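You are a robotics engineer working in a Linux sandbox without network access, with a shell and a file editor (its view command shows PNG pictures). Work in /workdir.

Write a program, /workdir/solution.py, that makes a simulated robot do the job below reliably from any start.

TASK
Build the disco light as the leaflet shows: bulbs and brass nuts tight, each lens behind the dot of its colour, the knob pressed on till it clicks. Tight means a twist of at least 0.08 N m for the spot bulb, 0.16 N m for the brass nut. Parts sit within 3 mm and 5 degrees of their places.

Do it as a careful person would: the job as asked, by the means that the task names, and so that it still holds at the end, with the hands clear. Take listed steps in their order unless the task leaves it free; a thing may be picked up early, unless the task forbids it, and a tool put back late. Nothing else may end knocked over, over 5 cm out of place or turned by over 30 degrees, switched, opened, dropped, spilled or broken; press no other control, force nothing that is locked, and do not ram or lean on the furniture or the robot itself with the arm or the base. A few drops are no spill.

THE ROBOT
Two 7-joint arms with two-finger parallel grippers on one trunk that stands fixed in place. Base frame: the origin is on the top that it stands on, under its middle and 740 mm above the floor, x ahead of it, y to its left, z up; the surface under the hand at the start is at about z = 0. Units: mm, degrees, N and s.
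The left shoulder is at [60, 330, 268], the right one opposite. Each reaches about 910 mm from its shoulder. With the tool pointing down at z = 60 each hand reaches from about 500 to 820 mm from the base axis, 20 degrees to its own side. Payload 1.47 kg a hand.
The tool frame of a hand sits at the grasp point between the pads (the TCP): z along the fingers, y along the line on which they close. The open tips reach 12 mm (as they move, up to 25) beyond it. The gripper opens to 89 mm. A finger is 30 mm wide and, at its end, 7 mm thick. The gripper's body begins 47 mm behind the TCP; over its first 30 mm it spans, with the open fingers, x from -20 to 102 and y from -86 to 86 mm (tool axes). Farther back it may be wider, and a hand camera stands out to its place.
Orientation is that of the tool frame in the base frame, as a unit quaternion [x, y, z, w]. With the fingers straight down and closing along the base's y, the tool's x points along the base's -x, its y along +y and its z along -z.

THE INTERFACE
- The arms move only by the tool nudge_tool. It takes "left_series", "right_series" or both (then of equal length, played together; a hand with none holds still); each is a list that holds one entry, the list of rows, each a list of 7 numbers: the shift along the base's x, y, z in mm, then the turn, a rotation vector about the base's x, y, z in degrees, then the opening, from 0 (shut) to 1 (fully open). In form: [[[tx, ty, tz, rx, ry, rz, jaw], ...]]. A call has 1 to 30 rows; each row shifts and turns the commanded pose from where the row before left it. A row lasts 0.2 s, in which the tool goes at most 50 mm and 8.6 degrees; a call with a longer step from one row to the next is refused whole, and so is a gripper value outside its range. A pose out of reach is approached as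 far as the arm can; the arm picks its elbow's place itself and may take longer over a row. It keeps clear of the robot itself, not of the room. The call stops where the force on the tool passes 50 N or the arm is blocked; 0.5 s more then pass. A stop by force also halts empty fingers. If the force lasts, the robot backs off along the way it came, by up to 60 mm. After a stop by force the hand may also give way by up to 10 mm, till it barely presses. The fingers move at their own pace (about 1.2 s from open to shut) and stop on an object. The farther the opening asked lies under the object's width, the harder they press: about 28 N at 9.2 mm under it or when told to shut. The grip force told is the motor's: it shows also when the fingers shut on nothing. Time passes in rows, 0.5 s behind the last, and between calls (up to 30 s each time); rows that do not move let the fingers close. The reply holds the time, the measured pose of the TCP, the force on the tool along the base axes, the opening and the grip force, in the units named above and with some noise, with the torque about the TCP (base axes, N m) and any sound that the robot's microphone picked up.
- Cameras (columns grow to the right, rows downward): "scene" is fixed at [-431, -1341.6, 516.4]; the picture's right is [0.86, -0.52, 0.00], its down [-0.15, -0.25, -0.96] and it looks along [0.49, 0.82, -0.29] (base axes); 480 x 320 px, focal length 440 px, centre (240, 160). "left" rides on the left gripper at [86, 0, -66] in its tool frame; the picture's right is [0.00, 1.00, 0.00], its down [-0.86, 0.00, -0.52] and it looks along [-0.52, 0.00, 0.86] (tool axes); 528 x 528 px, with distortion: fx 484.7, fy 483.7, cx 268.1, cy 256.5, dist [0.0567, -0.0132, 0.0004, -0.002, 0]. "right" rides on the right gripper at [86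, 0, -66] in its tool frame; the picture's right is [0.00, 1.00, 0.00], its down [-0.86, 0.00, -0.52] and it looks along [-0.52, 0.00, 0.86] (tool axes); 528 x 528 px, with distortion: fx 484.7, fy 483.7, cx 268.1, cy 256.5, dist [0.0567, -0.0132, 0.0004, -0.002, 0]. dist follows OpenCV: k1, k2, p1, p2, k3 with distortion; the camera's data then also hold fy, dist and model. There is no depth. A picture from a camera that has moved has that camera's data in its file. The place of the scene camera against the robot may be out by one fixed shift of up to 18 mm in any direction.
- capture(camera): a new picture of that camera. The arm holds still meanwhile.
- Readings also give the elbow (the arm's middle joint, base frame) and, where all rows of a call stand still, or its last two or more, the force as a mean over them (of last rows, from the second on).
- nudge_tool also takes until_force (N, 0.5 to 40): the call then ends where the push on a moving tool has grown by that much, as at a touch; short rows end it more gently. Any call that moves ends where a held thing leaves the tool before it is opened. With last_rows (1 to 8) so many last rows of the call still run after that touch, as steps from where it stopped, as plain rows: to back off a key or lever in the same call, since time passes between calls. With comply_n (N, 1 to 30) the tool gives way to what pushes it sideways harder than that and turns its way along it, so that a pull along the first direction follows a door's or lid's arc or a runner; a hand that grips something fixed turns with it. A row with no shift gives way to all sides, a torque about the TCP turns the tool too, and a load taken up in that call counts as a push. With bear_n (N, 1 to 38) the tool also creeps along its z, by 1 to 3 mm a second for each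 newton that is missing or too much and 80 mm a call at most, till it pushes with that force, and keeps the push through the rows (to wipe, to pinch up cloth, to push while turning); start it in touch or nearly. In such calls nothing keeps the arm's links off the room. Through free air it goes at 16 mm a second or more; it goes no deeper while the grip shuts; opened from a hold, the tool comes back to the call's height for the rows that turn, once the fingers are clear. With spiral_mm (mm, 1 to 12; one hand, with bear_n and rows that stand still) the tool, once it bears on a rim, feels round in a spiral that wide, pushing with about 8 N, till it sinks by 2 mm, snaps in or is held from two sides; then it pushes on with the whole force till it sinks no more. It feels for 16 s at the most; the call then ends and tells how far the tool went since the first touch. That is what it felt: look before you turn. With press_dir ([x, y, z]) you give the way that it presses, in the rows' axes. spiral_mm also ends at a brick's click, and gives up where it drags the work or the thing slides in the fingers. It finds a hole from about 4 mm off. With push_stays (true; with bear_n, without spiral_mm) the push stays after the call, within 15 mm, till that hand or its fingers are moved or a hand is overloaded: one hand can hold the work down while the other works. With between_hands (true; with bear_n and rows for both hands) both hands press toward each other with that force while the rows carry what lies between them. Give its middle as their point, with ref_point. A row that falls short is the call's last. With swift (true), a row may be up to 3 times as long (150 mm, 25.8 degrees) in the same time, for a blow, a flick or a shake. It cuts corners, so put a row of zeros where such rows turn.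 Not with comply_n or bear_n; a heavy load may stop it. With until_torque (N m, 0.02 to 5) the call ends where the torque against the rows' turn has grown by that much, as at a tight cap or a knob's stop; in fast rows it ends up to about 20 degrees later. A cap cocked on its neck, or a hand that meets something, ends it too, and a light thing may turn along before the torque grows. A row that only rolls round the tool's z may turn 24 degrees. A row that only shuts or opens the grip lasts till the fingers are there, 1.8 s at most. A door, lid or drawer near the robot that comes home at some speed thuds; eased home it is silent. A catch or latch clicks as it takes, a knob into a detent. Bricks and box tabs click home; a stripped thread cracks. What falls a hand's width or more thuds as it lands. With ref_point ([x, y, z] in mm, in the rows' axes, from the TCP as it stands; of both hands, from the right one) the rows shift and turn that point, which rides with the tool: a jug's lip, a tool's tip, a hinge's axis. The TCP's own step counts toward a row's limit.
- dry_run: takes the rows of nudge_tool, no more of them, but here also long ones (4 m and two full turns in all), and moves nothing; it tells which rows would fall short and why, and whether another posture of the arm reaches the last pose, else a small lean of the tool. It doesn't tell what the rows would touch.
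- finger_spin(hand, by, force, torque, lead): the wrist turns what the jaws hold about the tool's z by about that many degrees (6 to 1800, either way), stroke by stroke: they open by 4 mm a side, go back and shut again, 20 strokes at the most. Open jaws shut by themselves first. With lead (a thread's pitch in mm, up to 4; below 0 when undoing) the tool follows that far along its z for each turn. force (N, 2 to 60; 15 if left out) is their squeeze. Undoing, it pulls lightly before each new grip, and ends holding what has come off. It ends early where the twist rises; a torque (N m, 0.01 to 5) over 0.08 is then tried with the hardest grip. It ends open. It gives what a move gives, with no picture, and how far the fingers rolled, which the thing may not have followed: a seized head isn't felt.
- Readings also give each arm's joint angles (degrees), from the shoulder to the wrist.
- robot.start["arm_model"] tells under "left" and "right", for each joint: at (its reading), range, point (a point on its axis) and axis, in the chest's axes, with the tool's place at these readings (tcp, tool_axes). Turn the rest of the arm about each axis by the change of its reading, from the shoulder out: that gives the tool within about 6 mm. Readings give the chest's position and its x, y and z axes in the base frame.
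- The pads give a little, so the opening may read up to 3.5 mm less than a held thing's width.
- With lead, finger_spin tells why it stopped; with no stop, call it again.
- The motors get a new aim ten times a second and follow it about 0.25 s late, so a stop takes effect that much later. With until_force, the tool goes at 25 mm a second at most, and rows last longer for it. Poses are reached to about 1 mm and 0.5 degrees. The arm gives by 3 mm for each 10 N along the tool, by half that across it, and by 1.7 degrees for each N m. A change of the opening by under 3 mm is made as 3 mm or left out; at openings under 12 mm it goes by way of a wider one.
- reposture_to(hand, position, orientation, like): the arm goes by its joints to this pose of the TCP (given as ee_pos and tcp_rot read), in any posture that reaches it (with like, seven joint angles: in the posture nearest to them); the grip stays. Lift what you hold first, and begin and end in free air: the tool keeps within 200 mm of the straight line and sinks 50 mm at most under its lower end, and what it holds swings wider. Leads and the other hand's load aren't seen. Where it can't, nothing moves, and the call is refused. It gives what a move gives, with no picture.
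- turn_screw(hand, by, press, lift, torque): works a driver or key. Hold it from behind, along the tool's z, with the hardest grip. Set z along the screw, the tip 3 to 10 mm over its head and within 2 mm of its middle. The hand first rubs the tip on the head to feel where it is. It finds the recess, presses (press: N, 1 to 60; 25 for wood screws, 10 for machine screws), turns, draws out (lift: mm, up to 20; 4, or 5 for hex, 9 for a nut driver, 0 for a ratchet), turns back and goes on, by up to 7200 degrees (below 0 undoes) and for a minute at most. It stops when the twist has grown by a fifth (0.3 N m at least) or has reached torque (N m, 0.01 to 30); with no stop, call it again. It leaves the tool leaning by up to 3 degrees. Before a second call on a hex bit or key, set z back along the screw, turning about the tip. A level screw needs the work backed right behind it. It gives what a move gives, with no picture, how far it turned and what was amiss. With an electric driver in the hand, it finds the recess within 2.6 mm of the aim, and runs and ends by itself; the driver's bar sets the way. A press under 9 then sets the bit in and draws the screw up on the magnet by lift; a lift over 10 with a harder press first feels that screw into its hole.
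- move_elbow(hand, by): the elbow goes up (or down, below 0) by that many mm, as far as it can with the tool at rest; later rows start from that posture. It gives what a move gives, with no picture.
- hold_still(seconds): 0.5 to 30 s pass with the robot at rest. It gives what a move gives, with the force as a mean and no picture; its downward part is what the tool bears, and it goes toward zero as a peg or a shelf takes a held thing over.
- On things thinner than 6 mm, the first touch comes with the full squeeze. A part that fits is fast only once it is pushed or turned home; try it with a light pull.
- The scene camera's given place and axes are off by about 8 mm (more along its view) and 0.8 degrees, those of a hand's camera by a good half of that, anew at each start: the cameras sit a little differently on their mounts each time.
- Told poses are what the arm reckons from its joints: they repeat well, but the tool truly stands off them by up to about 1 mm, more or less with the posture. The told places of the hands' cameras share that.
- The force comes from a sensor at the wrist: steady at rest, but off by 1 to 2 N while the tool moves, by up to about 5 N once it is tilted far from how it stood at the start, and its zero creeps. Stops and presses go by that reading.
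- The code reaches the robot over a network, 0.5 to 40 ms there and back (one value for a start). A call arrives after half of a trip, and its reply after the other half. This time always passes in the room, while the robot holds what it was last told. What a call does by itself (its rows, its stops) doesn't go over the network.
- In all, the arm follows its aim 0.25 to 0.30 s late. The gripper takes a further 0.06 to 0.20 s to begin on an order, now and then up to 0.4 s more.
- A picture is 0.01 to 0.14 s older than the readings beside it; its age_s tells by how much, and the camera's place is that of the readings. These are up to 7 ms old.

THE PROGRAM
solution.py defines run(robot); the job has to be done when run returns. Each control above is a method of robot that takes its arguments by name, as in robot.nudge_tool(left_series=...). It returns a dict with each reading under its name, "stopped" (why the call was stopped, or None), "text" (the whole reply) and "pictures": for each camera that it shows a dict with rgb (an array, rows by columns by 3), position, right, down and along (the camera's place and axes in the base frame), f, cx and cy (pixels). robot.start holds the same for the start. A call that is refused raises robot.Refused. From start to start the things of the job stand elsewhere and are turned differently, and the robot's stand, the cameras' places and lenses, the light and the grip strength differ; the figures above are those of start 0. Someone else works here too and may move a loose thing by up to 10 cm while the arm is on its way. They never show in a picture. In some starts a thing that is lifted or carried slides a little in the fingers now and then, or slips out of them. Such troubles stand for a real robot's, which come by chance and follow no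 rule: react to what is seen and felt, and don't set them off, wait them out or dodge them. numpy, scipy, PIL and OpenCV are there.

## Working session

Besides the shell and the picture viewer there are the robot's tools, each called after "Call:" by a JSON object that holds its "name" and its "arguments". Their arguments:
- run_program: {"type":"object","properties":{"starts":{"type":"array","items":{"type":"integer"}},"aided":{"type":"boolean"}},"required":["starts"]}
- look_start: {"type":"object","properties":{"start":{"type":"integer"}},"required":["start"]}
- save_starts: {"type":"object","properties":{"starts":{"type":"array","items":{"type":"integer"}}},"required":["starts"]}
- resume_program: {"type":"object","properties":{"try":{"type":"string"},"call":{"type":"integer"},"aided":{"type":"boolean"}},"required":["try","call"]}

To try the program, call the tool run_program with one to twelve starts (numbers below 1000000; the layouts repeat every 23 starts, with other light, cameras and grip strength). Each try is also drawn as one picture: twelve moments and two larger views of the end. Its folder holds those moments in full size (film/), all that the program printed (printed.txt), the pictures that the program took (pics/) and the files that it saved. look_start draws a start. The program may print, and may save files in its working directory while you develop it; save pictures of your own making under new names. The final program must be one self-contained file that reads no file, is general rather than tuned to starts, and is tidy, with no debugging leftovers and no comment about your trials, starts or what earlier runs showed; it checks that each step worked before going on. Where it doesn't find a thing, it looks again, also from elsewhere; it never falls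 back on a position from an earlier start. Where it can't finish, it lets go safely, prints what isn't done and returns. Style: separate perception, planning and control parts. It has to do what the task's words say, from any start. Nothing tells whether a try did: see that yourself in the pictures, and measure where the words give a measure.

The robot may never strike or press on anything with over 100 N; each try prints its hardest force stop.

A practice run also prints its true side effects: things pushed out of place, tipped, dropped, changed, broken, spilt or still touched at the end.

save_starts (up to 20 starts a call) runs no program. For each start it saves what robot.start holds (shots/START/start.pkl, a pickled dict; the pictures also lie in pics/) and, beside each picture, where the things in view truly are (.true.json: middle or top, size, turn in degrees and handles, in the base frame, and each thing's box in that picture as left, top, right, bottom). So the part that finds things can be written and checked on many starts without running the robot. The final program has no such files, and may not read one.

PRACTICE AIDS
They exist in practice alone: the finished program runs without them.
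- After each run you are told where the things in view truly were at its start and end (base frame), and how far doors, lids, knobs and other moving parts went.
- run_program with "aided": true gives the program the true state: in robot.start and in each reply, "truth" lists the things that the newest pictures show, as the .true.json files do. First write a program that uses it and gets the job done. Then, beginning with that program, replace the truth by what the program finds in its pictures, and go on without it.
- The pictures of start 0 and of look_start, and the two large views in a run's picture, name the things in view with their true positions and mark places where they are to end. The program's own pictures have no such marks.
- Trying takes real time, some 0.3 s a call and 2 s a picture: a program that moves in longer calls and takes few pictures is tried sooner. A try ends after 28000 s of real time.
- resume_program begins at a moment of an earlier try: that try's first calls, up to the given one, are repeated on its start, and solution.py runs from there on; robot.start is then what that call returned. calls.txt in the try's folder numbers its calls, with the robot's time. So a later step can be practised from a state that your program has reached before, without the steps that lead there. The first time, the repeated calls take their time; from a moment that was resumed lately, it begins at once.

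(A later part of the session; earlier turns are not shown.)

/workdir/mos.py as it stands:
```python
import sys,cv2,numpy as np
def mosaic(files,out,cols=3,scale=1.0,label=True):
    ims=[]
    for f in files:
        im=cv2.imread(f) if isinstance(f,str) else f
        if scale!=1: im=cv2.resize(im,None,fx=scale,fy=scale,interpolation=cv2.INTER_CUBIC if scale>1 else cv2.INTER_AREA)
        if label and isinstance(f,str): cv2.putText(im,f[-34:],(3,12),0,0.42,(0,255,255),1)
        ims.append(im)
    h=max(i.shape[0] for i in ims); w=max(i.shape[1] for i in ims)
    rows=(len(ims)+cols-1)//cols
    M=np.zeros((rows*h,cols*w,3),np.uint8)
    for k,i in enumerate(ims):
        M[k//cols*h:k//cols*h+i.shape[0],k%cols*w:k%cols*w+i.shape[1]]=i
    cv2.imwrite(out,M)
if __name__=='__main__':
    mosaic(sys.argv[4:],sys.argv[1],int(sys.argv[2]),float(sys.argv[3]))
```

```bash
cd /workdir && python3 mos.py v/a.png 3 0.9 runs/012_start7/pics/0{09,11,13,15,22,24,27,36,43}_right.png; cat runs/010_start1/solution.py | tail -120; cat runs/010_start1/printed.txt | head -70
```

```text
    def __init__(s,m,chest):
        s.at=np.array(m['at']); s.lim=np.array(m['range']); s.pt=np.array(m['point'])+chest
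        s.ax=np.array(m['axis']); s.ax/=np.linalg.norm(s.ax,axis=1)[:,None]
        s.tcp=np.array(m['tcp'])+chest; s.R0=Rot.from_matrix(np.array(m['tool_axes']).T).as_matrix()
    def fk(s,q):
        Rs=Rot.from_rotvec(s.ax*np.radians(np.array(q)-s.at)[:,None]).as_matrix()
        R=np.eye(3); t=np.zeros(3); P=np.zeros((7,3)); A=np.zeros((7,3))
        for i in range(7):
            P[i]=R@s.pt[i]+t; A[i]=R@s.ax[i]
            t=t+R@(s.pt[i]-Rs[i]@s.pt[i]); R=R@Rs[i]
        return R@s.tcp+t,R@s.R0,P,A
    def ik(s,p,R,q):
        q=np.array(q,float)
        for it in range(60):
            p0,R0,P,A=s.fk(q)
            e=np.r_[(p-p0)/300,Rot.from_matrix(R@R0.T).as_rotvec()]
            J=np.r_[np.cross(A,p0-P).T/300,A.T]
            Ji=J.T@np.linalg.inv(J@J.T+1e-4*np.eye(6))
            g=np.zeros(7); g[2]=-np.radians(q[2])*0.5; g[4]=-np.radians(q[4])*0.1
            dq=np.degrees(Ji@e+g-Ji@(J@g)); m=np.abs(dq).max()
            q+=dq*min(1,25/max(m,1e-9)); q[6]=(q[6]+180)%360-180
            if m<0.05: break
        ok=np.abs(e).max()<3e-3 and (q>s.lim[:,0]).all() and (q<s.lim[:,1]).all()
        return q,ok
def setup(b):
    st=b.r.start; b.k={h:Kin(st['arm_model'][h],np.array(st['chest position'])) for h in('left','right')}
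def seed(h,p):
    sg=1 if h=='right' else -1
    a=np.degrees(np.arctan2(p[1]+330*sg,p[0]-60)); return [sg*a,-10,0,125,0,70,0]
def rep(b,h,p,R,quiet=False):
    q,ok=b.k[h].ik(np.array(p,float),R,seed(h,p))
    t=b.last['t']
    try:
        b.last=b.r.reposture_to(hand=h,position=list(map(float,p)),orientation=list(map(float,Rot.from_matrix(R).as_quat())),like=list(map(float,q)))
    except b.r.Refused as e:
        print('REFUSED',np.round(p),np.round(q),ok,e); return False
    if not quiet: print('rep',np.round(p,1),np.round(q),ok,'->',b.last[h+'_ee_pos'],b.last[h+'_joint angles'],round(b.last['t']-t,1),b.last['stopped'])
    return True
def view(b,h,t,d,az,el,log=None):
    p,R=campose(t,d,az,el)
    if rep(b,h,p,R):
        r=b.cap(h)
        if log is not None: log.append(dict(pic=r['pictures'][h],p=b.last[h+'_ee_pos'],q=b.last[h+'_tcp_rot'],j=b.last[h+'_joint angles'],keys=list(r.keys())))
STD=('t','stopped','text','pictures','truth','chest position','chest axes')
def show(b,r,tag,h='right'):
    b.last=r if h+'_ee_pos' in r else b.last
    ex={k:v for k,v in r.items() if k not in STD and not k.startswith(('left_','right_')) and 'joints allow' not in k}
    print(f"{tag}: t={r.get('t')} stop={r['stopped']} p={r.get(h+'_ee_pos')} F={r.get(h+'_ft_force')} T={r.get(h+'_torque')} w={r.get(h+'_gripper_width')} g={r.get(h+'_grasp_force')} q7={r.get(h+'_joint angles',[0])[-1]} {ex}")
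    return r
def nud(b,rows,tag,h='right',**kw):
    return show(b,b.r.nudge_tool(**{h+'_series':[[list(map(float,x)) for x in rows]]},**kw),tag,h)
def tr(b,name,h='right'):
    r=b.r.capture(camera=h); print('   truth',[(t['name'],t['centre'],t['yaw'],t['tilt'],{k:v for k,v in t.items() if k not in('name','centre','yaw','tilt','size','box','foot_top_z')}) for t in r['truth'] if t['name'] in name.split(',')])
def CW(x,y,z,pose=(322.31,-253.84,-82.22)):
    c,s=np.cos(np.radians(pose[2])),np.sin(np.radians(pose[2])); return np.array([pose[0]+c*x-s*y,pose[1]+s*x+c*y,z])
def down(b,dz,j,tag,h='right',step=20,**kw):
    n=int(np.ceil(abs(dz)/step)); return nud(b,[[0,0,-dz/n,0,0,0,j]]*n,tag,h,**kw)
def grip(b,w,tag,h='right'): return nud(b,[[0,0,0,0,0,0,w/89]],tag,h)
def pick(b,xy,z,yaw,wo,wg,top=260,h='right'):
    grip(b,wo,'open',h); rep(b,h,[*xy,top],Rz(yaw)@DOWN,True)
    down(b,top-z,wo/89,'down',h,step=30); grip(b,wg,'grip',h); down(b,z-top,wg/89,'up',h,step=30)
def show(b,r,tag,h='right'):
    b.last=r if h+'_ee_pos' in r else b.last
    ex={k:v for k,v in r.items() if k not in STD and not k.startswith(('left_','right_','stopped in')) and 'joints allow' not in k}
    if tag: print(f"{tag}: stop={str(r['stopped'])[:70]} p={r.get(h+'_ee_pos')} F={r.get(h+'_ft_force')} Tz={r.get(h+'_torque')[2]} w={r.get(h+'_gripper_width')} q7={r.get(h+'_joint angles',[0])[-1]} {ex}")
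    return r
def pick(b,xy,z,yaw,wo,wg,top=260,h='right'):
    grip(b,wo,'',h); rep(b,h,[*xy,top],Rz(yaw)@DOWN,True)
    down(b,top-z,wo/89,'',h,step=30); grip(b,wg,'grip',h); down(b,z-top,wg/89,'',h,step=30)
def tr(b,name,h='right'):
    r=b.r.capture(camera=h); print('   truth',[(t['centre'],t['yaw'],t['tilt'],t['foot_top_z']) for t in r['truth'] if t['name'] in name.split(',')])
def run(robot):
    b=Bot(robot); setup(b)
    rep(b,'left',[350,330,350],Rz(180)@DOWN)
    pick(b,[214,-487],30,135,45,10); j=10/89
    rep(b,'right',CW(37.5,-42,260),Rz(188)@DOWN,True)
    down(b,160,j,'')
    down(b,25,j,'ins',step=2,until_force=8)
    for i in range(8):
        r=down(b,1.5,j,'ins',step=1,until_force=25)
        if abs(r['right_ft_force'][2])>25 or r['stopped']: break
    tr(b,'speed knob')
    grip(b,40,'rel'); down(b,-170,40/89,''); tr(b,'speed knob')
    for xy,x in (([143,-34],75),([130,25],0),([118,84],-75)):
        pick(b,xy,76,280,56,28); j=28/89
        rep(b,'right',CW(x,20,260),Rz(188+60)@DOWN,True)
        down(b,118,j,'')
        down(b,30,j,'ins',step=2,until_force=5)
        for i in range(3):
            show(b,robot.finger_spin(hand='right',by=1500,force=15,torque=0.12,lead=2.82),'spin'); tr(b,'spot bulb')
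            if b.last['stopped']: break
        down(b,-140,57/89,'')
    for xy,x in (([358,-474],75),([357,-548],0),([409,-624],-75)):
        pick(b,xy,72,100,75,42,top=280); j=42/89
        rep(b,'right',CW(x,20,280),Rz(98)@DOWN,True)
        down(b,75,j,''); 
        if x==0: tr(b,'lamp barrel')
        down(b,65,j,'');
        down(b,25,j,'ins',step=3,until_force=6)
        grip(b,66,'rel'); down(b,-150,66/89,''); tr(b,'lamp barrel')
    for xy,x,n in (([275,-465],0,'green'),([216,-560],75,'blue'),([287,-665],-75,'red')):
        pick(b,xy,36,135,62,32); j=32/89
        rep(b,'right',CW(x,20,260),Rz(98)@DOWN,True)
        down(b,88,j,''); 
        if x==0: tr(b,'green lens')
        down(b,25,j,'ins',step=3,until_force=6)
        grip(b,56,'rel'); down(b,-110,56/89,''); tr(b,n+' lens')
    pick(b,[406,106],31,243,80,48); j=48/89; tr(b,'front plate')
    rep(b,'right',CW(0,20,260),Rz(277.78)@DOWN,True)
    down(b,85,j,''); tr(b,'front plate')
    down(b,35,j,'ins',step=3,until_force=6)
    grip(b,72,'rel'); down(b,-110,72/89,''); tr(b,'front plate')
    pick(b,[144,-559],29,110,45,14); j=14/89
    rep(b,'right',CW(-135,20,260),Rz(250)@DOWN,True)
    down(b,76,j,''); tr(b,'brass nut')
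    down(b,20,j,'ins',step=2,until_force=5); tr(b,'brass nut')
    for i in range(8):
        show(b,robot.finger_spin(hand='right',by=720,force=15,torque=0.24,lead=1.0),'spin'); tr(b,'brass nut')
        if b.last['stopped']: break
    down(b,-100,42/89,'')
rep [350 330 350] [  0. -36.   0. 129.   0.  87.   0.] True -> [349.7, 329.9, 349.9] [-0.1, -36.5, 0.2, 129.1, 0.0, 87.3, 0.0] 3.5 None
grip: stop=None p=[213.9, -487.0, 29.8] F=[-0.2, 0.0, -0.1] Tz=0.0 w=21.2 q7=0.2 {}
ins: stop=stopped in row 12 (right hand): the force on the tool changed by as mu p=[286.4, -296.5, 83.1] F=[0.0, 0.3, 0.6] Tz=0.0 w=21.2 q7=0.3 {}
ins: stop=None p=[286.5, -296.5, 83.0] F=[-2.3, 0.3, 5.8] Tz=0.0 w=21.2 q7=0.2 {}
ins: stop=None p=[286.5, -296.5, 83.0] F=[-0.9, 0.0, 6.8] Tz=0.0 w=21.2 q7=0.3 {}
ins: stop=None p=[286.6, -296.4, 82.8] F=[-3.7, -0.3, 12.8] Tz=0.0 w=21.2 q7=0.3 {}
ins: stop=None p=[286.6, -296.4, 82.8] F=[-5.3, -0.8, 15.7] Tz=0.01 w=21.2 q7=0.3 {}
ins: stop=None p=[286.5, -296.1, 81.8] F=[-8.2, 2.1, 18.8] Tz=0.03 w=21.2 q7=0.1 {'heard': 'snap'}
ins: stop=None p=[287.1, -296.4, 80.8] F=[-7.8, 1.9, 19.2] Tz=0.03 w=21.2 q7=0.0 {}
ins: stop=None p=[287.0, -296.2, 79.7] F=[-6.6, -1.3, 19.6] Tz=0.03 w=21.2 q7=0.2 {}
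ins: stop=None p=[287.9, -296.1, 78.0] F=[-5.4, 1.9, 18.9] Tz=0.03 w=21.2 q7=0.1 {}
   truth [([286.0, -296.0, 62.0], 51.0, 0, [52.0, 71.0])]
rel: stop=None p=[287.9, -296.1, 77.8] F=[-0.2, 0.3, 0.2] Tz=0.0 w=40.3 q7=0.1 {}
   truth [([286.0, -296.0, 62.0], 51.0, 0, [52.0, 71.0])]
grip: stop=None p=[142.9, -33.9, 75.7] F=[-0.1, 0.2, 0.2] Tz=0.01 w=38.9 q7=-26.9 {}
ins: stop=stopped in row 8 (right hand): the force on the tool changed by as muc p=[351.9, -325.7, 128.5] F=[-0.4, 0.2, 0.8] Tz=0.0 w=38.9 q7=-66.3 {}
spin: stop=the twist at the wrist rose to the torque asked for p=[352.5, -325.1, 120.9] F=[-0.2, 0.2, 0.4] Tz=0.0 w=57.5 q7=48.0 {'fingers rolled': 1067.0, 'strokes': 8}
   truth [([118.0, 84.0, 38.0], 12.0, 0, [6.0, 70.0]), ([130.0, 25.0, 38.0], 12.0, 0, [6.0, 70.0]), ([352.0, -325.0, 83.0], -11.0, 0, [51.0, 115.0])]
grip: stop=None p=[130.6, 24.8, 76.4] F=[0.2, 0.1, 0.2] Tz=0.0 w=38.9 q7=-21.7 {}
ins: stop=stopped in row 8 (right hand): the force on the tool changed by as muc p=[342.0, -250.9, 129.2] F=[0.1, 0.2, 0.7] Tz=0.01 w=38.9 q7=-52.0 {}
spin: stop=the twist at the wrist rose to the torque asked for p=[342.4, -251.0, 121.9] F=[-0.2, -0.2, 0.1] Tz=0.0 w=57.5 q7=62.6 {'fingers rolled': 1073.0, 'strokes': 8}
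   truth [([118.0, 83.0, 38.0], 12.0, 0, [6.0, 70.0]), ([342.0, -251.0, 83.0], -10.0, 0, [51.0, 115.0]), ([352.0, -325.0, 83.0], -11.0, 0, [51.0, 115.0])]
grip: stop=None p=[118.0, 84.3, 76.1] F=[-0.6, 0.1, 1.1] Tz=0.0 w=38.9 q7=-17.6 {}
ins: stop=stopped in row 8 (right hand): the force on the tool changed by as muc p=[331.8, -175.8, 128.9] F=[0.8, 0.8, -2.4] Tz=0.01 w=38.9 q7=-38.8 {}
spin: stop=the twist at the wrist rose to the torque asked for p=[331.3, -176.6, 121.5] F=[-0.2, 0.2, 0.4] Tz=-0.01 w=57.1 q7=123.2 {'fingers rolled': 1089.0, 'strokes': 8}
   truth [([331.0, -177.0, 82.0], -79.0, 0, [50.0, 114.0]), ([341.0, -251.0, 83.0], -10.0, 0, [51.0, 115.0]), ([352.0, -325.0, 83.0], -11.0, 0, [51.0, 115.0])]
grip: stop=None p=[357.9, -474.0, 72.0] F=[-0.4, 0.2, 0.3] Tz=0.0 w=50.8 q7=54.4 {}
ins: stop=stopped in row 9 (right hand): the force on the tool changed by as muc p=[352.4, -325.4, 122.1] F=[-1.0, 0.3, 1.4] Tz=-0.01 w=50.8 q7=81.8 {}
rel: stop=None p=[352.4, -325.5, 122.1] F=[-0.4, 0.3, 0.8] Tz=-0.01 w=65.5 q7=81.8 {}
   truth [([352.0, -325.0, 88.0], -3.0, 0, [50.0, 126.0]), ([357.0, -548.0, 38.0], 0.0, 0, [0.0, 76.0]), ([409.0, -624.0, 38.0], -16.0, 0, [0.0, 76.0])]
grip: stop=None p=[357.5, -547.7, 72.1] F=[-0.6, 0.5, 1.0] Tz=-0.01 w=51.2 q7=43.9 {}
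   truth [([352.0, -325.0, 88.0], -3.0, 0, [50.0, 126.0]), ([342.0, -251.0, 171.0], -2.0, 0, [132.0, 209.0]), ([409.0, -624.0, 38.0], -16.0, 0, [0.0, 76.0])]
ins: stop=stopped in row 9 (right hand): the force on the tool changed by as muc p=[342.0, -251.2, 122.2] F=[-0.6, 0.5, 1.1] Tz=-0.01 w=51.2 q7=95.7 {}
rel: stop=None p=[342.0, -251.2, 122.2] F=[-0.3, 0.6, 0.6] Tz=0.0 w=66.4 q7=95.7 {}
   truth [([352.0, -325.0, 88.0], -3.0, 0, [50.0, 126.0]), ([342.0, -251.0, 88.0], -2.0, 0, [50.0, 126.0]), ([409.0, -624.0, 38.0], -16.0, 0, [0.0, 76.0])]
grip: stop=None p=[409.0, -623.6, 72.2] F=[-0.1, 0.2, 0.5] Tz=-0.01 w=52.1 q7=38.9 {}
ins: stop=stopped in row 9 (right hand): the force on the tool changed by as muc p=[331.8, -175.9, 122.1] F=[-1.0, 0.8, 0.7] Tz=-0.02 w=52.1 q7=111.5 {}
rel: stop=None p=[332.6, -176.7, 122.1] F=[-0.3, 0.7, 0.4] Tz=-0.01 w=65.9 q7=111.3 {}
   truth [([352.0, -325.0, 88.0], -3.0, 0, [50.0, 126.0]), ([342.0, -251.0, 88.0], -2.0, 0, [50.0, 126.0]), ([332.0, -177.0, 88.0], -18.0, 0, [50.0, 126.0])]
grip: stop=None p=[274.7, -464.9, 35.8] F=[-0.3, 0.4, 0.7] Tz=0.0 w=42.0 q7=13.5 {}
   truth [([342.0, -252.0, 150.0], -37.0, 0, [136.0, 165.0])]
ins: stop=stopped in row 9 (right hand): the force on the tool changed by as muc p=[342.3, -251.0, 153.9] F=[-0.6, 0.5, 1.0] Tz=0.0 w=42.0 q7=96.0 {}
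rel: stop=None p=[342.3, -251.0, 153.9] F=[-0.4, 0.5, 0.5] Tz=0.0 w=55.6 q7=96.0 {}
   truth [([342.0, -252.0, 132.0], -37.0, 0, [118.0, 147.0])]
grip: stop=None p=[216.1, -559.9, 36.1] F=[-0.3, 0.5, 0.7] Tz=0.0 w=31.5 q7=-9.5 {}
ins: stop=stopped in row 9 (right hand): the force on the tool changed by as muc p=[353.3, -325.2, 151.2] F=[-0.6, 0.6, 1.4] Tz=-0.01 w=31.5 q7=81.7 {}
rel: stop=None p=[353.3, -325.2, 151.1] F=[-0.3, 0.6, 0.4] Tz=0.0 w=55.6 q7=81.7 {}
   truth [([271.0, -559.0, 14.0], 4.0, 0, [0.0, 29.0])]
grip: stop=None p=[287.6, -665.0, 36.1] F=[-0.6, 0.6, 0.4] Tz=0.0 w=41.6 q7=-11.8 {}
ins: stop=stopped in row 9 (right hand): the force on the tool changed by as muc p=[332.7, -176.4, 154.0] F=[-0.5, 0.4, 0.9] Tz=-0.01 w=41.6 q7=110.0 {}
rel: stop=None p=[332.7, -176.5, 153.9] F=[-0.4, 0.6, 0.2] Tz=-0.01 w=55.6 q7=110.0 {}
   truth [([332.0, -176.0, 132.0], -19.0, 0, [118.0, 147.0])]
grip: stop=None p=[406.1, 105.7, 31.3] F=[-0.2, 0.9, 0.3] Tz=0.0 w=58.0 q7=-11.4 {}
   truth [([406.0, 106.0, 245.0], -117.0, 0, [243.0, 247.0])]
   truth [([343.0, -251.0, 160.0], -82.0, 0, [157.0, 162.0])]
ins: stop=stopped in row 12 (right hand): the force on the tool changed by as mu p=[342.5, -251.1, 146.2] F=[-0.7, 0.7, 0.5] Tz=-0.06 w=58.0 q7=-82.1 {}
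rel: stop=None p=[342.5, -251.1, 146.2] F=[-0.2, 0.8, 0.4] Tz=0.0 w=72.0 q7=-82.1 {}
   truth [([342.0, -251.0, 131.0], -82.0, 0, [129.0, 133.0])]
grip: stop=None p=[144.2, -558.2, 29.1] F=[-0.3, 0.7, 0.4] Tz=-0.01 w=23.5 q7=2.1 {}
   truth [([94.0, -418.0, 8.0], 10.0, 0, [0.0, 16.0]), ([324.0, -117.0, 163.0], 140.0, 0, [155.0, 172.0])]
ins: stop=stopped in row 8 (right hand): the force on the tool changed by as muc p=[324.0, -117.6, 174.4] F=[-0.5, 0.7, 0.3] Tz=-0.01 w=23.5 q7=-31.2 {}
   truth [([94.0, -418.0, 8.0], 10.0, 0, [0.0, 16.0]), ([324.0, -117.0, 153.0], 141.0, 1, [145.0, 162.0])]
spin: stop=None p=[323.0, -117.4, 172.7] F=[-0.3, 0.2, 0.4] Tz=-0.01 w=35.7 q7=127.5 {'fingers rolled': 720.0, 'strokes': 5}
   truth [([94.0, -418.0, 8.0], 10.0, 0, [0.0, 16.0]), ([323.0, -117.0, 146.0], 146.0, 0, [138.0, 154.0])]
spin: stop=None p=[323.1, -117.6, 171.1] F=[-0.1, 0.3, 0.3] Tz=-0.01 w=35.7 q7=127.2 {'fingers rolled': 720.0, 'strokes': 5}
   truth [([94.0, -418.0, 8.0], 10.0, 0, [0.0, 16.0]), ([323.0, -117.0, 144.0], 145.0, 0, [136.0, 152.0])]
spin: stop=None p=[323.3, -117.5, 167.8] F=[-0.2, 0.4, 0.3] Tz=-0.02 w=35.7 q7=127.4 {'fingers rolled': 720.0, 'strokes': 5}
   truth [([94.0, -418.0, 8.0], 10.0, 0, [0.0, 16.0]), ([323.0, -117.0, 142.0], 145.0, 0, [134.0, 150.0])]
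spin: stop=the twist at the wrist rose to the torque asked for p=[323.2, -117.3, 167.1] F=[-0.2, 0.6, 0.1] Tz=-0.02 w=35.7 q7=69.0 {'fingers rolled': 333.0, 'strokes': 4}
   truth [([94.0, -418.0, 8.0], 10.0, 0, [0.0, 16.0]), ([323.0, -117.0, 141.0], 154.0, 0, [133.0, 149.0])]
```

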